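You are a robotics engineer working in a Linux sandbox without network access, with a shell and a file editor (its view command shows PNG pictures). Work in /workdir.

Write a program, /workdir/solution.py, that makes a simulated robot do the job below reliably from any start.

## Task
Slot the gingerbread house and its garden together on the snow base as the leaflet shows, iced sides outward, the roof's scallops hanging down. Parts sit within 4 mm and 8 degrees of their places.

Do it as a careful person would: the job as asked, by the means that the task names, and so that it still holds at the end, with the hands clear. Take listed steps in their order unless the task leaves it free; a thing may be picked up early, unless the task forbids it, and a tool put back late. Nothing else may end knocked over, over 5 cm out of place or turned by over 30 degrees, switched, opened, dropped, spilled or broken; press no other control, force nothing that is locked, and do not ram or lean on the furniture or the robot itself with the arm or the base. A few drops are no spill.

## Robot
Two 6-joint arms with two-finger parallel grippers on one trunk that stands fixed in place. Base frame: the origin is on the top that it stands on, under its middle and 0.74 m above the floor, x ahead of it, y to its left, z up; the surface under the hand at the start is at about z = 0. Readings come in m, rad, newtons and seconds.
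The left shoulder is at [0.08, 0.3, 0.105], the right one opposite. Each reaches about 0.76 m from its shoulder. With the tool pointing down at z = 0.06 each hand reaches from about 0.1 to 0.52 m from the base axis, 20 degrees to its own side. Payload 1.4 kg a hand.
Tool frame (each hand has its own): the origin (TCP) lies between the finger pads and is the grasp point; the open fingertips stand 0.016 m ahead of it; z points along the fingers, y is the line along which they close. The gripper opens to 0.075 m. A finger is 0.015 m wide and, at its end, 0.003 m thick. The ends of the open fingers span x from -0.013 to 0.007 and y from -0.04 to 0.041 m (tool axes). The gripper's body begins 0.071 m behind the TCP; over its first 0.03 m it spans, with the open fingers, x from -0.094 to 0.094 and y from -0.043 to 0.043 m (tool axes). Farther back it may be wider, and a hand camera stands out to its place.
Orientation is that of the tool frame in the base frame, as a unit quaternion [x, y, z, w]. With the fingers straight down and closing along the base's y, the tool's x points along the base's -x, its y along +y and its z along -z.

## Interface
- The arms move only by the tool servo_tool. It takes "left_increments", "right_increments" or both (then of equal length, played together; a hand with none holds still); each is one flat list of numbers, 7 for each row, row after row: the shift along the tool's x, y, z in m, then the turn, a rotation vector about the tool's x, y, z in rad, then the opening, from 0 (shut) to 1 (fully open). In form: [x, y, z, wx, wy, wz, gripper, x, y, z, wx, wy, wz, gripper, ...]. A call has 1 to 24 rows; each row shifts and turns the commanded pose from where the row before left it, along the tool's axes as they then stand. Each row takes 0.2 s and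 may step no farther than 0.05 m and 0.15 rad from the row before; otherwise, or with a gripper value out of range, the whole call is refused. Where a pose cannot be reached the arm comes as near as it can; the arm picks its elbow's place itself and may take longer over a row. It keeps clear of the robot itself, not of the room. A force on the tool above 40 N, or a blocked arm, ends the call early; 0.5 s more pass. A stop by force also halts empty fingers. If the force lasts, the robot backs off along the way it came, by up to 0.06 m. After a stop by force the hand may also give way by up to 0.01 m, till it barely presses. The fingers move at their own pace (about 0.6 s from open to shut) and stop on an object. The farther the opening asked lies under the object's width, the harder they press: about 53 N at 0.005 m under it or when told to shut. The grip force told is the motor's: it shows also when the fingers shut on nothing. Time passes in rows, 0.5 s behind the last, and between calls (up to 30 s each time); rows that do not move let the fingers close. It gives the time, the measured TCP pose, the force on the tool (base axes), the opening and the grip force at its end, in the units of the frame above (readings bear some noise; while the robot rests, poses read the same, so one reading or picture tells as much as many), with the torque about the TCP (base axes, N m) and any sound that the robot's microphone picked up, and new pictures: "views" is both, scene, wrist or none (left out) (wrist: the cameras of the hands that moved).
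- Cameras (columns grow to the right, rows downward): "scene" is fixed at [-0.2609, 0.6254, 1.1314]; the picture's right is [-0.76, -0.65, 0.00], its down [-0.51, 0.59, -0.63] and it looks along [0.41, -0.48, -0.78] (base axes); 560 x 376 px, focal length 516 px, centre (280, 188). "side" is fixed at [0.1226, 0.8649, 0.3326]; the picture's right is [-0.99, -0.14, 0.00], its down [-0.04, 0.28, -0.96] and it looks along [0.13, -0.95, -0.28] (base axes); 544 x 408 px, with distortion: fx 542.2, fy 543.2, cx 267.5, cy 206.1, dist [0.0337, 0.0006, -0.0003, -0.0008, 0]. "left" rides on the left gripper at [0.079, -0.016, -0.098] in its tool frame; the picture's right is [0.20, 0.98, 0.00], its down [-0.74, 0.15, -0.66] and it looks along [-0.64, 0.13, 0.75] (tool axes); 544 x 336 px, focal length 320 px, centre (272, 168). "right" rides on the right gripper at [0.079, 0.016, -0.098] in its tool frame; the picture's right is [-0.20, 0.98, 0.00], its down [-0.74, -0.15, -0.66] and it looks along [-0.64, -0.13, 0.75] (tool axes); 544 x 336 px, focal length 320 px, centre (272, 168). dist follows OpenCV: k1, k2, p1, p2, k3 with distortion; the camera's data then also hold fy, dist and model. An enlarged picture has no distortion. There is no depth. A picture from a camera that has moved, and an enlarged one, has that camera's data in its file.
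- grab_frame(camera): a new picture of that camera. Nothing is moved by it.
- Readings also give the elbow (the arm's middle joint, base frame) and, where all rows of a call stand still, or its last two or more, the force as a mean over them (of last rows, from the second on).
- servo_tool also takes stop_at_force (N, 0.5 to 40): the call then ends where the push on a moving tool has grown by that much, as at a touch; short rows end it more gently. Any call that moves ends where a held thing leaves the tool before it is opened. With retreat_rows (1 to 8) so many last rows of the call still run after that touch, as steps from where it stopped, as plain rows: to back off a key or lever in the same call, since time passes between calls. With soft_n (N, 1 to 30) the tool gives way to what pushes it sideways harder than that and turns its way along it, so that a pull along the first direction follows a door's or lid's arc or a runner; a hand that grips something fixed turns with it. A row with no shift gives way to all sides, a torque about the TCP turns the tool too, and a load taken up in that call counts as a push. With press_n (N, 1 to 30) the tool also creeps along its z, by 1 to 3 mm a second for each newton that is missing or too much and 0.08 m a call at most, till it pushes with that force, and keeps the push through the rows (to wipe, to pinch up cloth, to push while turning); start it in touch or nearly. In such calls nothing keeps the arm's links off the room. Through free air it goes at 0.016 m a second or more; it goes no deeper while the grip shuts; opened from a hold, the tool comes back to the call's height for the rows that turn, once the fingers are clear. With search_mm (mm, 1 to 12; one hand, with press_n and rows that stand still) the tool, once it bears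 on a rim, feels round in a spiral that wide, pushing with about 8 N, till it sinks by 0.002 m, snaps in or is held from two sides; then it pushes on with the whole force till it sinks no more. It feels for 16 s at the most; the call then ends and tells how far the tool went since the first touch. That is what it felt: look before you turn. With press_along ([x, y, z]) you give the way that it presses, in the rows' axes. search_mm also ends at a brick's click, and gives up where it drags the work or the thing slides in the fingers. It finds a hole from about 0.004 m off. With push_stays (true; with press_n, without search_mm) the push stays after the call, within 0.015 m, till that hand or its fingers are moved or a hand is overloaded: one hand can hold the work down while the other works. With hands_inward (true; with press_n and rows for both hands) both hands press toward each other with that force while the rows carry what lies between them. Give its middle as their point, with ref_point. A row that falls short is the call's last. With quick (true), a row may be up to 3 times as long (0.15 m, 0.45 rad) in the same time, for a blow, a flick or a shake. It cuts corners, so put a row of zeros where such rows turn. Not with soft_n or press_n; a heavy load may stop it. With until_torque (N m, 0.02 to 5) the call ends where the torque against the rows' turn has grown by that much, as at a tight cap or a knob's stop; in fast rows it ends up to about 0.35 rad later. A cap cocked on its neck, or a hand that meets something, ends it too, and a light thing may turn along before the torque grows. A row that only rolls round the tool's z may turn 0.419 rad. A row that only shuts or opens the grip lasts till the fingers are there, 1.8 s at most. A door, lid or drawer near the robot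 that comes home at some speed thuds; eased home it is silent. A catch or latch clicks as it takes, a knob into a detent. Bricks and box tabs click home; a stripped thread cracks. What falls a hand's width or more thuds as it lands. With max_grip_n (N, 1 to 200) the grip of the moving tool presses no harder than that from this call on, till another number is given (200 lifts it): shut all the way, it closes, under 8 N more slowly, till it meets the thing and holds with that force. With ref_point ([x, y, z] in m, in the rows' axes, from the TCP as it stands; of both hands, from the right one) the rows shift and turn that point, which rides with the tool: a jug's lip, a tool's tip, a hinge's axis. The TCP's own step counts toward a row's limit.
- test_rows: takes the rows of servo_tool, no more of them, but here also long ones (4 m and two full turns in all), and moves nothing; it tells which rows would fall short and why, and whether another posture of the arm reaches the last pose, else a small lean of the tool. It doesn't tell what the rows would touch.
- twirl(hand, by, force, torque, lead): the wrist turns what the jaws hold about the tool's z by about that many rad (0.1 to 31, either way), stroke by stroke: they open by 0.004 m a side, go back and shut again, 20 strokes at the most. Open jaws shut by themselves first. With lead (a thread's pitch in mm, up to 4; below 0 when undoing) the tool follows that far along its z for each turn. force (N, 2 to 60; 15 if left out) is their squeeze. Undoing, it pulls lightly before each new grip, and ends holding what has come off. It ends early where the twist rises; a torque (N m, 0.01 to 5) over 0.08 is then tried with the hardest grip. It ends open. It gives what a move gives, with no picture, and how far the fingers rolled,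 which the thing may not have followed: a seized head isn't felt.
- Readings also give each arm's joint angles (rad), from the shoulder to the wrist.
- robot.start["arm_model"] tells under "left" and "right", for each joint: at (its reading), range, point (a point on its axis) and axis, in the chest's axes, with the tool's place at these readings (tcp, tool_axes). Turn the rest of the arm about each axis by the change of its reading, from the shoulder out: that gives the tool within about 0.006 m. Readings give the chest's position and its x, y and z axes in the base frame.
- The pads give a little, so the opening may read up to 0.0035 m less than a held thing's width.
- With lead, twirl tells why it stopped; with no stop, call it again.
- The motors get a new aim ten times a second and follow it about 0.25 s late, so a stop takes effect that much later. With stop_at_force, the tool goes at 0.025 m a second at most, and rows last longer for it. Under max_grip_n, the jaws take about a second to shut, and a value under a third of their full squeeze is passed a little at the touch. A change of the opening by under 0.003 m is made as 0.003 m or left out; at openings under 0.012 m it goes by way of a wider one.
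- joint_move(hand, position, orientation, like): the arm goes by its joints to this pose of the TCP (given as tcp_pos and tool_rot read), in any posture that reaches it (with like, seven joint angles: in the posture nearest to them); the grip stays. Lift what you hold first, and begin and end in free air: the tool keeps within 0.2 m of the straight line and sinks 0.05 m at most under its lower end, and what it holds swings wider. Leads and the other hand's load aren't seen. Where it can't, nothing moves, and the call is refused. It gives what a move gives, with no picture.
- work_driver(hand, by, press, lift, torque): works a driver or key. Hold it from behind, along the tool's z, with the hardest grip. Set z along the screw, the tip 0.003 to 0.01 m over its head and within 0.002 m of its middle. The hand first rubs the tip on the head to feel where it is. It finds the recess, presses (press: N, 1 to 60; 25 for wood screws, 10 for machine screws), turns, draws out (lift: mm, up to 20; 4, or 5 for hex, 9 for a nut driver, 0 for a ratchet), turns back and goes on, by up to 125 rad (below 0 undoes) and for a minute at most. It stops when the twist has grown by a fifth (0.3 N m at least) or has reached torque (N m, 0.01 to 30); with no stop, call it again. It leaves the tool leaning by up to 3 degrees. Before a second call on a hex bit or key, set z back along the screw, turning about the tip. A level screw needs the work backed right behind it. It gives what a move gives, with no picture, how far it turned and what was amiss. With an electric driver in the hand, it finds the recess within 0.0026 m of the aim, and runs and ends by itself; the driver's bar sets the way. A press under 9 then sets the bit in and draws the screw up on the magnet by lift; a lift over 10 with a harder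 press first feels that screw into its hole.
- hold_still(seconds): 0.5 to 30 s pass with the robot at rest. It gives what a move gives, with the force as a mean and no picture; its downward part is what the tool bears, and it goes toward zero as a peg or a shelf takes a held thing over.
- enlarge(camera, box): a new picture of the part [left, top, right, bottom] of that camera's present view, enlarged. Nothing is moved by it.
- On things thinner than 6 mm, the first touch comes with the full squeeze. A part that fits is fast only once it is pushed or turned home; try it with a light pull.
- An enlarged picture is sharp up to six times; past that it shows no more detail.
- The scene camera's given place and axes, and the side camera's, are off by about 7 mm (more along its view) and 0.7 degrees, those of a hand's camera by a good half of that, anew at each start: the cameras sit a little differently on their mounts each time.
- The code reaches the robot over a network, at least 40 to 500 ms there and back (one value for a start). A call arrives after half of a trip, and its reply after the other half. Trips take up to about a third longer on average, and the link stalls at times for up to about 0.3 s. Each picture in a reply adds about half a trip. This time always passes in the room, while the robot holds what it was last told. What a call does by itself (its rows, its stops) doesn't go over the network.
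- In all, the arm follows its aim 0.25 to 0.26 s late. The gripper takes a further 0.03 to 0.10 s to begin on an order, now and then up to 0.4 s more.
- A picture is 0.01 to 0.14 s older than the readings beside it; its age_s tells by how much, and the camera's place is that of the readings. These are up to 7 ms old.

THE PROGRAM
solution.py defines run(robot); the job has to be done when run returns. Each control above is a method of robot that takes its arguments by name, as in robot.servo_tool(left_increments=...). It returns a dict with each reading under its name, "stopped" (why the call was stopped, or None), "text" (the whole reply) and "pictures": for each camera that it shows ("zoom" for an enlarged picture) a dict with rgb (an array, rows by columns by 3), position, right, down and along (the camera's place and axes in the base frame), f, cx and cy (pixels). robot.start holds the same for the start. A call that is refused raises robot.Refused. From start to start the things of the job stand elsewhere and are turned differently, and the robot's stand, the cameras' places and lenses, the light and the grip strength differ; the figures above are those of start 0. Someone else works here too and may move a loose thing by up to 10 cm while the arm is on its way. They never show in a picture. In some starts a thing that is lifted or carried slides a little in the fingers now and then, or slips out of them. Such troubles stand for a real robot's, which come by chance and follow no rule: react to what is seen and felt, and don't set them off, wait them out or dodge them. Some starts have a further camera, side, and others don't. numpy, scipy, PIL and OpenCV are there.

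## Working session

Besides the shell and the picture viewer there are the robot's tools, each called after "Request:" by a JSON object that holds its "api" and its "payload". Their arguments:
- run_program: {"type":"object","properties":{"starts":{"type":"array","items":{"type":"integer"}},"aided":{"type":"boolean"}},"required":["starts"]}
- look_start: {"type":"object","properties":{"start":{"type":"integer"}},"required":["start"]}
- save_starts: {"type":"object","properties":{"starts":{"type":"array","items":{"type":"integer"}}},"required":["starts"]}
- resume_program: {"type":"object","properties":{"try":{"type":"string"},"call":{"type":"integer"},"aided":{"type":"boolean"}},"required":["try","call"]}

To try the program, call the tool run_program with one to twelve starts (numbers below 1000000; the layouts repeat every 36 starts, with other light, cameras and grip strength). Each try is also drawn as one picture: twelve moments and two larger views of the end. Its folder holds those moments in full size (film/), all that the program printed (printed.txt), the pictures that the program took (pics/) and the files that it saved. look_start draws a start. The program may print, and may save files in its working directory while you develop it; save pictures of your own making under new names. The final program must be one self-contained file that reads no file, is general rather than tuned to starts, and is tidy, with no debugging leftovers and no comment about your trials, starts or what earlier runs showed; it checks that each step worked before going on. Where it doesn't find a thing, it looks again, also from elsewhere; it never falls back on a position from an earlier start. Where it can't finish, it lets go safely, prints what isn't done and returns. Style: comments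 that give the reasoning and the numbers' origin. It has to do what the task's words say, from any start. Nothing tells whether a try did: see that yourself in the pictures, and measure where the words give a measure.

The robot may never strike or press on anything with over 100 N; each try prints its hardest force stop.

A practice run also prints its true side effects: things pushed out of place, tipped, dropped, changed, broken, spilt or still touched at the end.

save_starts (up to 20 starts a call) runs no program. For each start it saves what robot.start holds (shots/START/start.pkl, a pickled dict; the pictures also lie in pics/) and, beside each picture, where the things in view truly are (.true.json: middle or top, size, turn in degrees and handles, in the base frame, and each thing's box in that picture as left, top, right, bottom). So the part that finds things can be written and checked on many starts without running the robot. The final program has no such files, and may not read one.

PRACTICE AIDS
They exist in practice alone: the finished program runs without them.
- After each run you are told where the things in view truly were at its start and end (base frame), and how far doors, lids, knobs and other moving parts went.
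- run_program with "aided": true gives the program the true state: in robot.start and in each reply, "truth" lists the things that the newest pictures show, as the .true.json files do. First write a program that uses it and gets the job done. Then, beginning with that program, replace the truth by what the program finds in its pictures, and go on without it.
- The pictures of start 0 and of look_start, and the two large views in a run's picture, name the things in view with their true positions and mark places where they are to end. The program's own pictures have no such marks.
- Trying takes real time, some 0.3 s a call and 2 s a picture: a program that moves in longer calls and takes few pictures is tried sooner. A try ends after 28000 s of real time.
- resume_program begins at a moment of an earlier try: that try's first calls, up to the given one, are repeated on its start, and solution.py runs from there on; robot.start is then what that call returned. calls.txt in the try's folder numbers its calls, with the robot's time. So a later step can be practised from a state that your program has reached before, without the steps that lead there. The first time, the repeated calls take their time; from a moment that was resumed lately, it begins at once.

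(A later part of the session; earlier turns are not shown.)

```bash
cd /workdir; ls; ls dev; wc -l dev/*.py; cat dev/kin.py dev/shape.py
```

```text
dev
pics
runs
shots
solution.py
start0
P.json
arm.py
cal0.py
cal1.py
cal2.py
cal3.pkl
cal3.py
cal4.py
cal5.py
cam11.pkl
kin.py
kin0.py
kin1.py
model.py
model0.py
plan.py
shape.py
t.py
v.py
vision.py
x1.py
x2.py
  197 dev/arm.py
   26 dev/cal0.py
   44 dev/cal1.py
   62 dev/cal2.py
   30 dev/cal3.py
   36 dev/cal4.py
   15 dev/cal5.py
  111 dev/kin.py
   36 dev/kin0.py
   64 dev/kin1.py
  122 dev/model.py
   62 dev/model0.py
  145 dev/plan.py
  177 dev/shape.py
   25 dev/t.py
   49 dev/v.py
  303 dev/vision.py
   61 dev/x1.py
   33 dev/x2.py
 1598 total
import cv2
import numpy as np
from scipy.spatial.transform import Rotation as Rot
#--
# ---------------------------------------------------------------------------------------------------------------
# Poses (4 x 4 matrices, also in stacks) and the arm's kinematics. The link lengths are those of arm_model.
# ---------------------------------------------------------------------------------------------------------------
SIDE = {'left': 1, 'right': -1}
DOWN = np.diag([-1.0, 1.0, -1.0, 1.0])  # the tool pointing down and closing along y
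LOW = np.array([-2.583, -1.536, 0.035, -1.536, 0.035, -2.059])
HIGH = np.array([3.019, 2.059, 3.054, 1.536, 3.107, 2.059])
UPPER_ARM, FOREARM, WRIST, HAND = 0.264, np.array([0.245, 0, 0.06]), 0.074, np.array([-0.044, 0, -0.1663])


def shift(x, y=None, z=None):
    p = np.asarray(x if y is None else (x, y, z), float)
    T = np.tile(np.eye(4), p.shape[:-1] + (1, 1))
    T[..., :3, 3] = p
    return T


def turn(axis, angle):
    """A turn about x (0), y (1) or z (2)."""
    T = np.tile(np.eye(4), np.shape(angle) + (1, 1))
    i, j = (axis + 1) % 3, (axis + 2) % 3
    T[..., i, i] = T[..., j, j] = np.cos(angle)
    T[..., j, i] = np.sin(angle)
    T[..., i, j] = -T[..., j, i]
    return T


def pose(R, p=(0, 0, 0)):
    T = shift(p)
    T[:3, :3] = R
    return T


def inv(T):
    out = np.array(T)
    out[..., :3, :3] = np.swapaxes(T[..., :3, :3], -1, -2)
    out[..., :3, 3:] = -out[..., :3, :3] @ T[..., :3, 3:]
    return out


def move(T, points):
    moved = np.asarray(points, float) @ np.swapaxes(T[..., :3, :3], -1, -2)
    return moved + (T[..., :3, 3] if np.ndim(points) == 1 else T[..., None, :3, 3])


def screw(v):
    """The pose for a shift v[:3] and a rotation vector v[3:]."""
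    return pose(cv2.Rodrigues(np.array(v[3:], float))[0], v[:3])


def twist(T):
    return np.concatenate([T[:3, 3], Rot.from_matrix(T[:3, :3]).as_rotvec()])


def adjoint(T):
    R = T[:3, :3]
    return np.block([[R, np.cross(T[:3, 3], R.T).T], [np.zeros((3, 3)), R]])


def about(point, T):
    """The turn T, made about a point."""
    return shift(point) @ T @ shift(-np.asarray(point))


def between(A, B, count):
    """Poses after A up to B, on a straight line and turning evenly."""
    step = twist(inv(A) @ B)
    return np.array([A @ screw(step * k / count) for k in range(1, count + 1)])


def links(hand, q):
    """The frames of the six joints and of the tool, in the robot's frame."""
    s, q = SIDE[hand], np.moveaxis(np.asarray(q, float), -1, 0)
    frames = [shift(0.06, 0.3 * s, 0.105) @ turn(2, -s * q[0])]
    for step in (shift(0.02, 0, 0) @ turn(1, q[1]), shift(0, 0, UPPER_ARM) @ turn(1, q[2] - np.pi / 2),
                 shift(FOREARM) @ turn(1, q[3] - np.pi / 2), shift(0, 0, -WRIST) @ turn(0, s * (q[4] - np.pi / 2)),
                 turn(2, s * q[5]), shift(HAND) @ DOWN):
        frames.append(frames[-1] @ step)
    return np.stack(frames, -3)


def joint_axes(hand, frames):
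    s = SIDE[hand]
    return frames[range(6), :3, (2, 1, 1, 1, 0, 2)] * np.array([-s, 1, 1, 1, s, s])[:, None]


def inverse_kinematics(hand, T):
    """Joint angles for tool poses in the robot's frame, with the elbow up; nan where the arm is too short."""
    s, R = SIDE[hand], (T @ DOWN)[..., :3, :3]
    wrist = T[..., :3, 3] - R @ HAND - (0.06, 0.3 * s, 0.105)
    azimuth = np.arctan2(wrist[..., 1], wrist[..., 0])
    M = turn(2, -azimuth)[..., :3, :3] @ R
    pitch, roll = np.arctan2(M[..., 0, 2], M[..., 2, 2]), np.arctan2(M[..., 1, 0], M[..., 1, 1])
    out = np.hypot(wrist[..., 0], wrist[..., 1]) - 0.02 + WRIST * np.sin(pitch)
    up = wrist[..., 2] + WRIST * np.cos(pitch)
    reach = np.hypot(out, up)
    cosine = (reach ** 2 + UPPER_ARM ** 2 - FOREARM @ FOREARM) / (2 * reach * UPPER_ARM)
    q2 = np.arctan2(out, up) - np.arccos(np.where(np.abs(cosine) <= 1, cosine, np.nan))
    q3 = np.arctan2(FOREARM[2], FOREARM[0]) + np.pi / 2 - q2 - np.arctan2(up - UPPER_ARM * np.cos(q2), out - UPPER_ARM * np.sin(q2))
    return np.stack([-s * azimuth, q2, q3, pitch + np.pi - q2 - q3,
                     np.pi / 2 - s * np.arcsin(np.clip(M[..., 1, 2], -1, 1)), s * roll], -1)


def slack(q):
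    """How far the joints are from their nearest stop. A nearly straight elbow counts as one, as it is weak."""
    room = np.minimum((np.minimum(q - LOW, HIGH - q)).min(-1), q[..., 2] - 0.55)
    return np.nan_to_num(room, nan=-1.0)
from kin import *
#--
# Colours (sRGB, as seen in good light) by which the two sides of an edge are told apart.
COLOURS = dict(ginger=(165, 88, 45), icing=(240, 228, 215), snow=(245, 232, 220), rim=(165, 185, 200), dot=(135, 85, 75),
               wood=(215, 165, 105), mat=(130, 150, 175), table=(180, 160, 145), red=(185, 30, 35), cocoa=(85, 40, 28),
               green=(85, 140, 45), hollow=(150, 135, 125), finger=(62, 54, 52), paper=(225, 200, 185), unknown=(0, 0, 0))
MATERIALS = list(COLOURS)
LOG_COLOUR = np.log(np.array([COLOURS[m] for m in MATERIALS]) + 12.0)
UNKNOWN = MATERIALS.index('unknown')


def rect(x0, x1, y0, y1):
    return np.array([(x0, y0), (x1, y0), (x1, y1), (x0, y1)], float)


def circle(x, y, r, n=12, a0=0.0, a1=None):
    a = a0 + np.arange(n) * 2 * np.pi / n if a1 is None else np.linspace(a0, a1, n)
    return np.c_[x + r * np.cos(a), y + r * np.sin(a)]


def mirrored(half):
    """An outline from its right half, which runs from the foot to the top."""
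    half = np.array(half, float)
    return np.vstack([half, [(-x, y) for x, y in half[::-1] if x > 0]])


def area(loop):
    return 0.5 * np.sum(loop[:, 0] * np.roll(loop[:, 1], -1) - loop[:, 1] * np.roll(loop[:, 0], -1))


def outside(loop, points):
    """The distance of points from an outline; below zero inside it."""
    side = np.roll(loop, -1, 0) - loop
    x, y = points[:, :1] - loop[:, 0], points[:, 1:] - loop[:, 1]
    share = np.clip((x * side[:, 0] + y * side[:, 1]) / (side ** 2).sum(1), 0, 1)
    crossings = ((y < 0) != (y < side[:, 1])) & ((x * side[:, 1] < y * side[:, 0]) == (side[:, 1] > 0))
    return np.hypot(x - share * side[:, 0], y - share * side[:, 1]).min(1) * (1 - 2 * (crossings.sum(1) % 2))


def trapezoids(loops):
    """Cuts an outline with holes into convex four-sided pieces, counter-clockwise."""
    a = np.vstack(loops)
    b = np.vstack([np.roll(loop, -1, 0) for loop in loops])
    levels = np.unique(np.round(a[:, 1], 6))
    spans = {}
    for y0, y1 in zip(levels, levels[1:]):
        mid = (y0 + y1) / 2
        cut = np.nonzero((a[:, 1] < mid) != (b[:, 1] < mid))[0]
        cut = cut[np.argsort(a[cut, 0] + (mid - a[cut, 1]) / (b[cut, 1] - a[cut, 1]) * (b[cut, 0] - a[cut, 0]))]
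        for pair in zip(cut[::2], cut[1::2]):
            runs = spans.setdefault(pair, [])
            if runs and runs[-1][1] == y0:
                runs[-1][1] = y1
            else:
                runs.append([y0, y1])

    def at(k, y):
        return a[k, 0] + (y - a[k, 1]) / (b[k, 1] - a[k, 1]) * (b[k, 0] - a[k, 0]), y
    return [np.array([at(i, y0), at(j, y0), at(j, y1), at(i, y1)]) for (i, j), runs in spans.items() for y0, y1 in runs]


class Shape:
    """Convex faces (for rays), edges (for fitting) and solids (for distances). Built in mm, kept in m."""

    def __init__(self):
        self.quads, self.materials, self.edges, self.sides, self.smooth, self.solids = [], [], [], [], [], []

    def face(self, corners, material):
        self.quads.append(np.array(corners, float) / 1000)
        self.materials.append(MATERIALS.index(material))

    def edge(self, a, b, n1, n2, smooth=False):
        """An edge between faces with normals n1, n2. A smooth one shows only where it is the outline."""
        self.edges.append(np.array([a, b], float) / 1000)
        self.sides.append([n1, n2])
        self.smooth.append(smooth)

    def prism(self, loops, z0, z1, material, frame=np.eye(3), inside=None, edges=True):
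        """The outline loops[0] less the holes loops[1:], from z0 to z1 along the frame's third axis."""
        loops = [np.array(loop, float) for loop in loops]
        loops = [loop if (area(loop) > 0) == (k == 0) else loop[::-1] for k, loop in enumerate(loops)]
        self.solids.append((loops[0] / 1000, z0 / 1000, z1 / 1000, frame))

        def lift(points, z):
            return np.c_[points, np.full(len(points), z)] @ frame.T
        for piece in trapezoids(loops):
            self.face(lift(piece, z1), material)
            self.face(lift(piece[::-1], z0), material)
        for k, loop in enumerate(loops):
            low, high = lift(loop, z0), lift(loop, z1)
            out = np.cross(np.roll(low, -1, 0) - low, frame[:, 2])
            out /= np.linalg.norm(out, axis=1)[:, None]
            for i in range(len(loop)):
                j = (i + 1) % len(loop)
                self.face([low[i], low[j], high[j], high[i]], inside if k and inside else material)
                if edges:
                    self.edge(high[i], high[j], frame[:, 2], out[i])
                    self.edge(low[i], low[j], -frame[:, 2], out[i])
                    self.edge(low[j], high[j], out[i], out[j], out[i] @ out[j] > 0.8)
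        return self

    def box(self, x0, x1, y0, y1, z0, z1, material, edges=True):
        return self.prism([rect(x0, x1, y0, y1)], z0, z1, material, edges=edges)

    def loft(self, rings, material, crease=0.6):
        """A body through counter-clockwise rings that go up along z. Faces whose normals' product is over `crease` blend."""
        n = len(rings[0])
        normals = [np.tile((0.0, 0.0, -1.0), (n, 1))]
        for low, high in zip(rings, rings[1:]):
            out = np.cross(np.roll(low + high, -1, 0) - low - high, high - low)
            normals.append(out / np.linalg.norm(out, axis=1)[:, None])
        normals.append(-normals[0])
        for k, ring in enumerate(rings):
            for i in range(n):
                j = (i + 1) % n
                if k or crease > -1:
                    self.edge(ring[i], ring[j], normals[k][i], normals[k + 1][i], normals[k][i] @ normals[k + 1][i] > crease)
                if k:
                    self.face([rings[k - 1][i], rings[k - 1][j], ring[j], ring[i]], material)
                    self.edge(rings[k - 1][j], ring[j], normals[k][i], normals[k][j], True)
        for ring in (rings[0][::-1], rings[-1]):
            for i in range(0, n, 2):
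                self.face([ring.mean(0), ring[i], ring[i + 1], ring[(i + 2) % n]], material)
        return self

    def lathe(self, profile, material, n=16):
        """A round body about z from (radius, z) pairs that go upward."""
        self.solids.append((circle(0, 0, max(r for r, z in profile) / 1000, 12), 0, profile[-1][1] / 1000, np.eye(3)))
        return self.loft([np.c_[circle(0, 0, r, n), np.full(n, z)] for r, z in profile], material)

    def patch(self, loop, z, material, frame=np.eye(3)):
        """A flat mark on a face."""
        corners = np.c_[loop, np.full(len(loop), z)] @ frame.T
        for piece in trapezoids([loop]):
            self.face(np.c_[piece, np.full(4, z)] @ frame.T, material)
        for a, b in zip(corners, np.roll(corners, -1, 0)):
            self.edge(a, b, frame[:, 2], frame[:, 2])
        return self

    def line(self, points, z, width, material, frame=np.eye(3), edges=True):
        """A piped or printed line on a face; it is fitted along its middle."""
        points = np.c_[points, np.full(len(points), z)] @ frame.T
            side = np.cross(frame[:, 2], b - a)
            side *= width / 2 / np.linalg.norm(side)
            self.face([a - side, b - side, b + side, a + side], material)
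            if edges:
                self.edge(a, b, frame[:, 2], frame[:, 2])
        return self

    def done(self):
        self.quads, self.materials = np.array(self.quads), np.array(self.materials)
        self.edges, self.sides = np.reshape(self.edges, (-1, 2, 3)), np.reshape(self.sides, (-1, 2, 3))
        self.smooth = np.array(self.smooth, bool)
        normals = np.cross(self.quads[:, 2] - self.quads[:, 0], self.quads[:, 3] - self.quads[:, 1])
        self.normals = normals / np.maximum(np.linalg.norm(normals, axis=1), 1e-15)[:, None]
        self.corners = np.unique(self.quads.reshape(-1, 3).round(5), axis=0)
        self.low, self.high = self.corners.min(0), self.corners.max(0)
        self.middle = (self.low + self.high) / 2
        return self

    def skin(self, spacing=0.007):
        """Points all over the surface, the corners among them."""
        grid = np.stack(np.meshgrid(*(np.linspace(a, b, int((b - a) / spacing) + 2) for a, b in zip(self.low, self.high))), -1)
        grid = grid.reshape(-1, 3)
        points = np.vstack([self.edges[:, 0], self.edges.mean(1), grid[self.distance(grid, 0.001) < 1e-5]])
        return points[np.unique(np.floor(points / spacing + 0.5), axis=0, return_index=True)[1]]

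    def distance(self, points, within):
        """How far the points lie outside the solids; exact up to `within`, which may differ from point to point."""
        result = np.full(len(points), np.inf)
        for loop, z0, z1, frame in self.solids:
            p = points @ frame
            near = (np.maximum(np.r_[loop.min(0), z0] - p, p - np.r_[loop.max(0), z1]).max(1) < within).nonzero()[0]
            flat = np.maximum(outside(loop, p[near, :2]), 0)
            result[near] = np.minimum(result[near], np.hypot(flat, np.maximum(np.maximum(z0 - p[near, 2], p[near, 2] - z1), 0)))
        return result
```

```bash
cd /workdir; cat dev/vision.py dev/model.py
```

```text
from shape import *
#--
class Thing:
    """A shape at a pose in the kit's frame. A rough thing only hides others; its edges are not fitted."""

    def __init__(self, name, shape, T=None, rough=False):
        self.name, self.shape, self.rough = name, shape, rough
        self.T = np.eye(4) if T is None else T


class View:
    """A picture. Its camera sits at `eye` on the thing `mount`."""

    def __init__(self, picture, mount, eye=np.eye(4)):
        self.mount, self.eye, self.rgb = mount, eye, picture['rgb']
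        self.f, self.c = picture['f'], np.array([picture['cx'], picture['cy']]) - 0.5
        self.size = np.array(self.rgb.shape[1::-1])
        if picture.get('dist') is not None:
            lens = np.array([[self.f, 0, self.c[0]], [0, picture.get('fy', self.f), self.c[1]], [0, 0, 1]])
            self.rgb = cv2.undistort(self.rgb, lens, np.array(picture['dist']), None, lens * [[1] * 3, [1, self.f / lens[1, 1], 1], [1] * 3])
        self.log = np.log(self.rgb.astype(np.float32) + 12)

    @property
    def T(self):
        return self.mount.T @ self.eye

    def project(self, points):
        p = move(inv(self.T), points)
        return p[..., :2] / np.maximum(p[..., 2:], 1e-4) * self.f + self.c, p[..., 2]

    def rays(self, pixels):
        d = np.concatenate([(pixels - self.c) / self.f, np.ones_like(pixels[..., :1])], -1)
        return d @ self.T[:3, :3].T

    def sample(self, pixels, blur=0.0):
        image = cv2.GaussianBlur(self.log, (0, 0), blur) if blur else self.log
        return cv2.remap(image, pixels.astype(np.float32), None, cv2.INTER_LINEAR, borderMode=cv2.BORDER_REPLICATE)


def camera_pose(picture):
    return pose(Rot.from_matrix(np.array([picture['right'], picture['down'], picture['along']]).T).as_matrix(),
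                picture['position'])


class Caster:
    """Tells for any pixels of a view which thing is seen there, how far off and in about what colour."""

    def __init__(self, view, things):
        self.view = view
        eye = inv(view.T)
        quads, colours, owners, unknown = [], [], [], []
        for k, thing in enumerate(things):
            shape = thing.shape
            up = shape.normals @ thing.T[2, :3]
            quads.append(move(eye @ thing.T, shape.quads))
            # The light comes from above: upright faces get about 0.7 of the brightness of level ones.
            colours.append(LOG_COLOUR[shape.materials] + np.log(0.7 + 0.3 * np.maximum(up, 0.5 * up))[:, None])
            owners.append(np.full(len(up), k))
            unknown.append(shape.materials == UNKNOWN)
        q = np.concatenate(quads)
        normal = np.cross(q[:, 2] - q[:, 0], q[:, 3] - q[:, 1])
        offset = np.einsum('ij,ij->i', normal, q[:, 0])
        ahead = q[..., 2] > 1e-3
        px = q[..., :2] / np.maximum(q[..., 2:], 1e-3) * view.f + view.c
        low = np.where(ahead.all(1)[:, None], px.min(1), -1e9)
        high = np.where(ahead.all(1)[:, None], px.max(1), 1e9)
        keep = (offset < -1e-14) & ahead.any(1) & (high > -20).all(1) & (low < view.size + 20).all(1)
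        q, self.low, self.high = q[keep], low[keep], high[keep]
        self.planes = np.concatenate([np.cross(np.roll(q, -1, 1), q), (normal[keep] / offset[keep, None])[:, None]], 1)
        self.colours = np.vstack([np.concatenate(colours)[keep], LOG_COLOUR[MATERIALS.index('table')]])
        self.owners = np.append(np.concatenate(owners)[keep], -1)
        self.unknown = np.append(np.concatenate(unknown)[keep], False)

    def cast(self, pixels):
        """Face (-1 for none) and depth for each pixel. Pixels are taken tile by tile, with the faces near the tile."""
        flat = pixels.reshape(-1, 2)
        rays = np.c_[(flat - self.view.c) / self.view.f, np.ones(len(flat))]
        face, depth = np.full(len(flat), -1), np.full(len(flat), 9.0)
        tile = (np.floor(flat / 40) @ (1, 1000)).astype(int)
        order = np.argsort(tile, kind='stable')
        for group in np.split(order, np.nonzero(np.diff(tile[order]))[0] + 1) if len(flat) else []:
            near = np.nonzero((self.high >= flat[group].min(0)).all(1) & (self.low <= flat[group].max(0)).all(1))[0]
            if len(near):
                d = (self.planes[near].reshape(-1, 3) @ rays[group].T).reshape(len(near), 5, -1)
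                nearness = np.where(d[:, :4].min(1) >= -1e-13, d[:, 4], 0)
                best, value = nearness.argmax(0), nearness.max(0)
                face[group] = np.where(value > 0, near[best], -1)
                depth[group] = 1 / np.maximum(value, 1 / 9)
        return face.reshape(pixels.shape[:-1]), depth.reshape(pixels.shape[:-1])

    def render(self, step=1):
        grid = np.stack(np.meshgrid(*(np.arange(n // step) * step + (step - 1) / 2 for n in self.view.size)), -1)
        return self.cast(grid)[0]


class Probes:
    """Points on the visible edges. Across each, the colours that the model predicts are slid along the picture's;
    `score` holds how well they agree at each offset. Comparing logarithms less their mean drops light and colour cast."""
    STEP, HALF = 0.5, 7

    def __init__(self, view, things, reach, scale=1.0, dense=(), most=500):
        self.view, self.scale = view, scale
        caster = Caster(view, things)
        points, along, owner = self.edge_points(view, things, scale, dense)
        px, z = view.project(points)
        keep = (z > 0.02) & (px > 4 * scale).all(1) & (px < view.size - 1 - 4 * scale).all(1)
        points, along, owner, px, z = points[keep], along[keep], owner[keep], px[keep], z[keep]
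        tangent = view.project(points + 1e-4 * along)[0] - px
        normal = tangent[:, ::-1] * (1, -1) / np.maximum(np.linalg.norm(tangent, axis=1), 1e-12)[:, None]
        depth = caster.cast(px[:, None] + normal[:, None] * np.array([-0.02, 0.02])[:, None])[1]
        seen = np.nonzero(depth.min(1) > z - 0.0012)[0]
        special = np.isin(owner[seen], [k for k, thing in enumerate(things) if thing in dense])
        seen = np.concatenate([part[np.linspace(0, len(part) - 1, min(most, len(part))).astype(int)]
                               for part in (seen[special], seen[~special])])
        points, owner, px, normal = points[seen], owner[seen], px[seen], normal[seen]

        fine = (np.arange(-2 * self.HALF - 5, 2 * self.HALF + 5) + 0.5) * self.STEP * scale / 2
        faces = caster.cast(px[:, None] + normal[:, None] * fine[:, None])[0]
        blur = np.exp(-0.5 * ((fine - np.arange(-self.HALF, self.HALF + 1)[:, None] * self.STEP * scale) / (0.75 * scale)) ** 2)
        template = np.log((blur / blur.sum(1)[:, None]) @ np.exp(caster.colours[faces]))
        template = self.emphasise(template - template.mean(1, keepdims=True))
        strength = np.sqrt((template ** 2).sum(2).mean(1))
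        keep = (strength > 0.03) & ~caster.unknown[faces].any(1)
        self.owner, self.px, self.normal = owner[keep], px[keep], normal[keep]
        template, strength = template[keep], strength[keep]
        self.things = things
        self.local = points[keep]
        for k in np.unique(self.owner):
            self.local[self.owner == k] = move(inv(things[k].T), self.local[self.owner == k])

        self.count = int(np.ceil(reach / (self.STEP * scale)))
        self.offsets = np.arange(-self.count, self.count + 1) * self.STEP * scale
        self.score = np.zeros((len(self.px), len(self.offsets)))
        if len(self.px):
            s = np.arange(-self.count - self.HALF, self.count + self.HALF + 1) * self.STEP * scale
            line = self.px[:, None] + self.normal[:, None] * s[:, None]
            aside = self.normal[:, None, ::-1] * (1, -1) * scale
            seen = sum(view.sample(line + k * aside, 0.5 * scale if scale > 1 else 0) for k in (-1, 0, 1)) / 3
            window = np.lib.stride_tricks.sliding_window_view(self.emphasise(seen), 2 * self.HALF + 1, axis=1)
            window = window - window.mean(3, keepdims=True)
            match = np.einsum('ndcw,nwc->nd', window, template) / window.shape[3] / strength[:, None]
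            # An edge far fainter than the model's, or than the grain, counts for little.
            floor = 0.02 + 0.2 * strength[:, None]
            self.score = np.maximum(match / np.sqrt((window ** 2).sum(2).mean(2) + floor ** 2), 0)

    @staticmethod
    def emphasise(log_rgb):
        """Shade changes brightness more than hue, so brightness gets half the weight."""
        return log_rgb - 0.5 * log_rgb.mean(-1, keepdims=True)

    @staticmethod
    def edge_points(view, things, scale, dense):
        points, along, owner = [np.zeros((0, 3))], [np.zeros((0, 3))], [np.zeros(0, int)]
        for k, thing in enumerate(things):
            shape = thing.shape
            if thing.rough or not len(shape.edges):
                continue
            sight = move(inv(thing.T), view.T[:3, 3]) - shape.edges.mean(1)
            distance = np.linalg.norm(sight, axis=1)
            facing = np.einsum('esk,ek->es', shape.sides, sight) / distance[:, None]
            flat = np.einsum('ek,ek->e', shape.sides[:, 0], shape.sides[:, 1]) > 0.999
            shown = np.where(shape.smooth, facing.prod(1) < 0, facing.max(1) > np.where(flat, 0.25, 0.01))
            a, d = shape.edges[shown, 0], np.diff(shape.edges[shown], axis=1)[:, 0]
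            length = np.linalg.norm(np.cross(d, sight[shown]), axis=1) / distance[shown] ** 2 * view.f
            n = np.where(length > 2 * scale, np.ceil(length / ((3 if thing in dense else 6) * scale)), 0).astype(int)
            edge = np.repeat(np.arange(len(n)), n)
            share = (np.arange(n.sum()) - np.repeat(np.cumsum(n) - n, n) + 0.5) / n[edge]
            points.append(move(thing.T, a[edge] + share[:, None] * d[edge]))
            along.append(d[edge] / np.linalg.norm(d[edge], axis=1)[:, None] @ thing.T[:3, :3].T)
            owner.append(np.full(len(edge), k))
        return np.concatenate(points), np.concatenate(along), np.concatenate(owner)

    def linearise(self, free):
        """Where the points now lie along their lines, and how that changes with a small move of each free thing."""
        world = np.empty_like(self.local)
        for k in np.unique(self.owner):
            world[self.owner == k] = move(self.things[k].T, self.local[self.owner == k])
        view = self.view
        px, z = view.project(world)
        gradient = np.c_[self.normal * view.f, -np.einsum('ij,ij->i', self.normal, px - view.c)] / z[:, None]
        gradient = gradient @ view.T[:3, :3].T
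        J = np.zeros((len(px), 6 * len(free)))
        for k, thing in enumerate(free):
            rows = np.ones(len(px), bool) if thing is view.mount else \
                self.owner == (self.things.index(thing) if thing in self.things else -1)
            g = gradient[rows] @ thing.T[:3, :3] * (-1 if thing is view.mount else 1)
            J[rows, 6 * k:6 * k + 6] = np.c_[g, np.cross(move(inv(thing.T), world[rows]), g)]
        return np.einsum('ij,ij->i', self.normal, px - self.px), J

    def peaks(self, at, spread):
        """For each point the best match near `at`: its offset and its score."""
        s = self.score
        is_peak = np.zeros(s.shape, bool)
        is_peak[:, 1:-1] = (s[:, 1:-1] >= s[:, :-2]) & (s[:, 1:-1] > s[:, 2:])
        merit = is_peak * s ** 4 / (1 + ((self.offsets - at[:, None]) / spread) ** 2)
        best = np.clip(merit.argmax(1), 1, s.shape[1] - 2)
        rows = np.arange(len(s))
        a, b, c = s[rows, best - 1], s[rows, best], s[rows, best + 1]
        shift = np.clip(0.5 * (a - c) / np.minimum(a - 2 * b + c, -1e-9), -0.5, 0.5)
        return self.offsets[best] + shift * self.STEP * self.scale, b * is_peak[rows, best]


class Tie:
    """What is known beforehand: `thing` lies at T in the frame of `base` (None: the kit's), give or take
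    `spread` (m and rad, along and about the axes of the frame `about`, given in the thing's own)."""

    def __init__(self, thing, base, T, spread, about=np.eye(4)):
        self.thing, self.base, self.T, self.about = thing, base, T, about
        self.weight = np.diag(1 / np.array(spread)) if np.ndim(spread) == 1 else np.linalg.inv(np.linalg.cholesky(spread))

    def linearise(self, free):
        expected = (self.T if self.base is None else self.base.T @ self.T) @ self.about
        frame = self.thing.T @ self.about
        J = np.zeros((6, 6 * len(free)))
        for k, thing in enumerate(free):
            if thing is self.thing or thing is self.base:
                J[:, 6 * k:6 * k + 6] = adjoint(inv(frame) @ thing.T) * (1 if thing is self.thing else -1)
        return self.weight @ twist(inv(expected) @ frame), self.weight @ J


class Fit:
    """Moves the free things and cameras till the model's edges lie on the pictures' edges.
    `scenes` pairs each view with the things that it may show."""

    def __init__(self, scenes, free, ties):
        self.scenes, self.free, self.ties = scenes, free, ties
        self.random = np.random.default_rng(0)
        self.probes, self.covariance = [], None

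    def prior(self):
        terms = [tie.linearise(self.free) for tie in self.ties]
        return np.concatenate([t[0] for t in terms]), np.vstack([t[1] for t in terms])

    def step(self, change):
        for k, thing in enumerate(self.free):
            thing.T = thing.T @ screw(change[6 * k:6 * k + 6])

    def probe(self, reach, scale):
        self.probes = [Probes(view, things, reach, scale, self.free) for view, things in self.scenes]

    def search(self, rounds=5, tries=600):
        """Draws poses from the prior and narrows in on those whose edges score best, to get past false minima."""
        r, P = self.prior()
        covariance = np.linalg.inv(P.T @ P)
        lines = [(p, *p.linearise(self.free)) for p in self.probes if len(p.px)]
        mean = np.zeros(len(covariance))
        best = mean
        for k in range(rounds):
            draws = mean + self.random.standard_normal((tries, len(mean))) @ np.linalg.cholesky(covariance).T
            draws[0] = best
            total = -1.5 * ((r + draws @ P.T) ** 2).sum(1)
            for p, at, J in lines:
                width = max(1, 2 * (rounds - k) - 1)
                table = cv2.blur(cv2.dilate(p.score ** 4, np.ones((1, width))), (width, 1))
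                index = np.clip(np.rint((at + draws @ J.T) / (p.STEP * p.scale)).astype(int) + p.count, 0, 2 * p.count)
                total += table[np.arange(len(at)), index].sum(1)
            elite = draws[np.argsort(-total)[:tries // 15]]
            best, mean = elite[0], elite.mean(0)
            covariance = 0.15 * covariance + np.cov(elite.T)
        self.step(best)

    def descend(self, spreads):
        for spread in spreads:
            r, P = self.prior()
            H, g = P.T @ P, P.T @ r
            for p in self.probes:
                if len(p.px):
                    at, J = p.linearise(self.free)
                    found, score = p.peaks(at, spread * p.scale)
                    # Neighbouring points share their errors, so each counts as good to a whole pixel only.
                    w = score ** 4 / (1 + ((found - at) / (spread * p.scale)) ** 2) ** 2 / p.scale ** 2
                    H += J.T @ (J * w[:, None])
                    g += J.T @ (w * (at - found))
            self.covariance = np.linalg.inv(H)
            self.step(-self.covariance @ g)

    def run(self, reach=12.0):
        """`reach`: how far, in pixels, the edges may be from where they are expected."""
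        while reach > 6:
            self.probe(reach, max(1.0, reach / 12))
            self.search()
            self.descend((2.5, 2, 1.5, 1.2))
            reach /= 2.5
        self.probe(5, 1.0)
        self.descend((2, 1.5, 1, 0.8, 0.7, 0.7))
        return self

    def support(self, thing=None, view=None):
        """How many points on the thing (None: on all that is not free) are in sight, and what share lies on an edge."""
        good = []
        for p in self.probes:
            if len(p.px) and view in (None, p.view):
                at = p.linearise([])[0]
                found, score = p.peaks(at, 1.0)
                mine = np.array([t is thing if thing else t not in self.free for t in p.things])[p.owner]
                good.append(((score > 0.65) & (np.abs(found - at) < 1.2))[mine])
        good = np.concatenate(good) if good else np.zeros(0)
        return len(good), float(good.mean()) if len(good) else 0.0

    def spread(self, thing, base=None):
        """The covariance of a thing's pose, or of its pose as seen from `base`."""
        J = Tie(thing, base, np.eye(4), np.ones(6)).linearise(self.free)[1]
        return J @ self.covariance @ J.T
from vision import *
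#--
# ---------------------------------------------------------------------------------------------------------------
# The kit. Sizes are in mm, measured in enlarged pictures. The kit's frame has z = 0 on the table, x toward the
# leaflet and y to the left. A flat part's frame has its origin in the middle of its foot, z up, the icing toward -x.
# ---------------------------------------------------------------------------------------------------------------
FRONT = np.array([[0, 0, -1.0], [-1, 0, 0], [0, 1, 0]])  # (right, up, out of the iced side) in a part's frame
HOUSE_X, HOUSE_Y, SNOW_Z, SLOT_Z, MAT_Z, RACK_Z = 395, 25, 27, 17, 9, 12
SLOPE, LUG, SHOULDER = 114.8, 62.1, 106.3  # a gable's slope is |u| + v = SLOPE, from the lug up to the shoulder


def at(x, y, z, yaw=0.0):
    return shift(np.array([x, y, z]) / 1000) @ turn(2, np.radians(yaw))


def plate(outline, *piping, colour='icing'):
    shape = Shape().prism([outline], -3.5, 3.5, 'ginger', FRONT)
    for points in piping:
        shape.line(np.array(points, float), 3.9, 2.0, colour, FRONT)
    return shape.done()


def gable(*piping):
    half = [(40.7, 0), (40.7, 32), (49.3, 32), (49.3, 0), (65, 0), (65, 45.3), (73.6, 54), (68.6, 59), (LUG, SLOPE - LUG),
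            (SLOPE - SHOULDER, SHOULDER), (5, SHOULDER), (5, 115.5), (2.5, 118)]
    wave = np.array([(9, 101), (14, 93.5), (20, 90), (25, 82.5), (30.5, 79.5), (35.5, 72), (41, 69), (46.5, 60.5), (52, 57.5)])
    return plate(mirrored(half), wave, wave * (-1, 1), *piping)


def ridge_strip():
    shape = Shape().prism([rect(-75, 75, -18, 18)] + [rect(x - 4.5, x + 4.5, -5.8, 5.8) for x in (-52, 52)], 0, 8, 'ginger')
    for x in (-31, 31):
        shape.prism([circle(x, 0, 12.3, 16), circle(x, 0, 9.7, 16)], 8, 14, 'icing')
    return shape.prism([rect(-13.5, 13.5, -13.5, 13.5), rect(-10.7, 10.7, -10.7, 10.7)], 8, 14, 'icing').done()


def snow_base():
    slots = [(x, HOUSE_Y + side * y, a, b) for side in (-1, 1)
             for x, y, a, b in ((HOUSE_X, 45, 70.8, 4.25), (288, 72, 4.25, 10.8), (238, 60, 4.25, 30.8), (302, 26, 5.75, 5.75))]
    holes = [circle(x, y, a) if a == b else rect(x - a, x + a, y - b, y + b) for x, y, a, b in slots]
    shape = Shape().prism([rect(220, 480, -85, 135)] + holes, MAT_Z, SNOW_Z, 'snow', inside='hollow')
    for x, y, a, b in slots:
        shape.face(np.c_[rect(x - a, x + a, y - b, y + b), np.full(4, SLOT_Z)], 'hollow')
        rim = rect(x - a - 2.5, x + a + 2.5, y - b - 2.5, y + b + 2.5)
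        shape.line(np.vstack([rim, rim[:1]]), SNOW_Z + 0.1, 1.5, 'rim')
    for k in range(5):
        shape.patch(circle(236 + 21 * k, HOUSE_Y - 4 * (-1) ** k, 8, 16), SNOW_Z + 0.1, 'dot')
    return shape.done()


# Racks: middle, half length, half length of the slot.
RACKS = ([(x, 250, 84, 76.7) for x in (240, 310, 390, 465)] + [(x, -200, 84, 76.7) for x in (400, 475)]
         + [(320, y, 38, 11.8) for y in (-155, -240)] + [(240, y, 38, 31.7) for y in (-155, -245)])


def board():
    shape = Shape().box(210, 490, -395, 445, 0, 8, 'wood').box(214, 486, -391, 441, 8, MAT_Z, 'mat')
    for x, y, length, slot in RACKS:
        hole = rect(x - 4.3, x + 4.3, y - slot, y + slot)
        shape.prism([rect(x - 12, x + 12, y - length, y + length), hole], MAT_Z, 21, 'wood')
        shape.face(np.c_[hole, np.full(4, RACK_Z)], 'wood')
    shape.prism([rect(367, 473, -359, -331)] + [circle(x, -345, 5.75) for x in (385, 455)], MAT_Z, 27, 'wood')
    for x in (260, 340):
        shape.box(x - 5, x + 5, 367, 417, MAT_Z, 19, 'wood')
    return shape.done()


SHAPES = dict(
    wall=plate(mirrored([(70, 0), (70, 70), (58.3, 70), (56.3, 68), (56.3, 40), (47.7, 40), (47.7, 68), (45.7, 70)]),
               *[[(u + d, 26), (u + d, 50)] for u in (-22, 22) for d in (-11, 0, 11)],
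               *[[(u - 11, v), (u + 11, v)] for u in (-22, 22) for v in (26, 38, 50)]),
    door=gable(np.vstack([[(16, 2)], circle(0, 36.4, 16, 9, 0, np.pi), [(-16, 2)]])),
    window=gable(circle(0, 50.5, 16, 17, 0, 2 * np.pi), [(-16, 50.5), (16, 50.5)], [(0, 34.5), (0, 66.5)]),
    roof=plate(rect(-75, 75, 0, 66), *[circle(u, 63.2 - 13.5 * row, 9.2, 5, np.pi, 2 * np.pi) for row in range(4)
                                       for u in np.arange(-54 - 9 * (row % 2), 64, 18)]),
    tree=plate(mirrored([(10, 0), (10, 17), (27, 17), (12, 37), (21, 37), (7, 55), (13.5, 55), (0, 76)]),
               [(0, 69), (-7, 58), (7, 49), (-14, 40), (12, 30), (-19, 20)], colour='green'),
    man=plate(mirrored([(10, 0), (10, 12), (16, 13), (18, 19), (11, 31), (11, 37), (22, 36), (25, 41), (22, 46), (5.5, 49),
                        *circle(0, 59, 10, 6, -0.9, np.pi / 2).round(2)]), [(-19, 36), (-19, 44)], [(19, 36), (19, 44)]),
    fence=plate(mirrored([(30, 0), (30, 30), (24, 36), (18, 30), (12, 36), (6, 30), (0, 36)]),
                *[[(u, 14), (u, 32)] for u in range(-24, 25, 12)]),
    ridge=ridge_strip(),
    stick=Shape().lathe([(5, 0), (5, 56), (3, 60)], 'icing').done(),
    gumdrop=Shape().lathe([(9, 0), (9, 12), (7, 18), (3.5, 21)], 'red').done(),
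    chimney=Shape().box(-10, 10, -10, 10, 0, 33, 'cocoa').box(-10, 10, -10, 10, 33, 36, 'icing').done(),
    base=snow_base(), board=board())

RACKED = [('wall', at(240, 250, RACK_Z)), ('wall', at(310, 250, RACK_Z)), ('roof', at(390, 250, RACK_Z)),
          ('roof', at(465, 250, RACK_Z)), ('door', at(400, -200, RACK_Z)), ('window', at(475, -200, RACK_Z)),
          ('tree', at(320, -155, RACK_Z)), ('man', at(320, -240, RACK_Z)), ('fence', at(240, -155, RACK_Z)),
          ('fence', at(240, -245, RACK_Z)), ('ridge', at(300, 392, 19)), ('stick', at(385, -345, RACK_Z)),
          ('stick', at(455, -345, RACK_Z))]


def camera_mount(hand):
    """The hand camera's pose in the tool's frame, from the robot's data sheet."""
    s = SIDE[hand]
    axes = np.array([(0.2 * s, 0.98, 0), (-0.74, 0.15 * s, -0.66), (-0.64, 0.13 * s, 0.75)]).T
    return pose(Rot.from_matrix(axes).as_matrix(), (0.079, -0.016 * s, -0.098))


# A finger is a wedge, fitted to its outline in the hand camera. Rows: z, x from, x to, y from, y to (tool's frame).
FINGER = np.array([(-54, -78, 6.5, 3.2, 25.3), (-45, -61.4, 6.5, 2.9, 21.1), (-30, -45, 6.6, 1.8, 14.5), (-16, -32.1, 6.8, 0.8, 8.2),
                   (-4, -21, 6.6, 0, 5.6), (6, -11.9, 6.8, -0.3, 3.7), (14, -4, 6.6, -0.3, 2.3), (16, -3.5, 5.3, 0.3, 1.9)])


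def finger(side):
    rings = [np.array([(x1, y0, z), (x1, y1, z), (x0, min(y0 + 3, y1), z), (x0, y0, z)])[::side] * (1, side, 1)
             for z, x0, x1, y0, y1 in FINGER]
    return Shape().loft(rings, 'finger', -1).box(-97, 7, *sorted((side * 3.2, side * 26)), -70, -54, 'unknown', False).done()


FINGERS = {side: finger(side) for side in (1, -1)}

# What the arms must keep off: table, back wall, right wall, its foam panel, the cabinet, and the room that the leaflet
# may take (it leans back by 23 degrees or more and stands up to 50 mm to either side).
ROOM = (Shape().box(-200, 900, -700, 900, -100, 0, 'table').box(725, 900, -700, 900, 0, 900, 'table')
        .box(-200, 900, -700, -545, 0, 900, 'table').box(290, 900, 580, 900, 0, 205, 'table')
        .prism([[(515, 0), (760, 0), (760, 290), (638, 290)]], -310, 240, 'paper', np.array([[1, 0, 0], [0, 0, -1], [0, 1, 0]])).done())
# The camera pole, in the robot's frame.
POLE = (Shape().box(-45, 45, -45, 45, 0, 70, 'unknown')
        .prism([[(-25, 0), (25, 0), (-55, 600), (-105, 600)]], -25, 25, 'unknown', np.array([[1, 0, 0], [0, 0, -1], [0, 1, 0]])).done())
```

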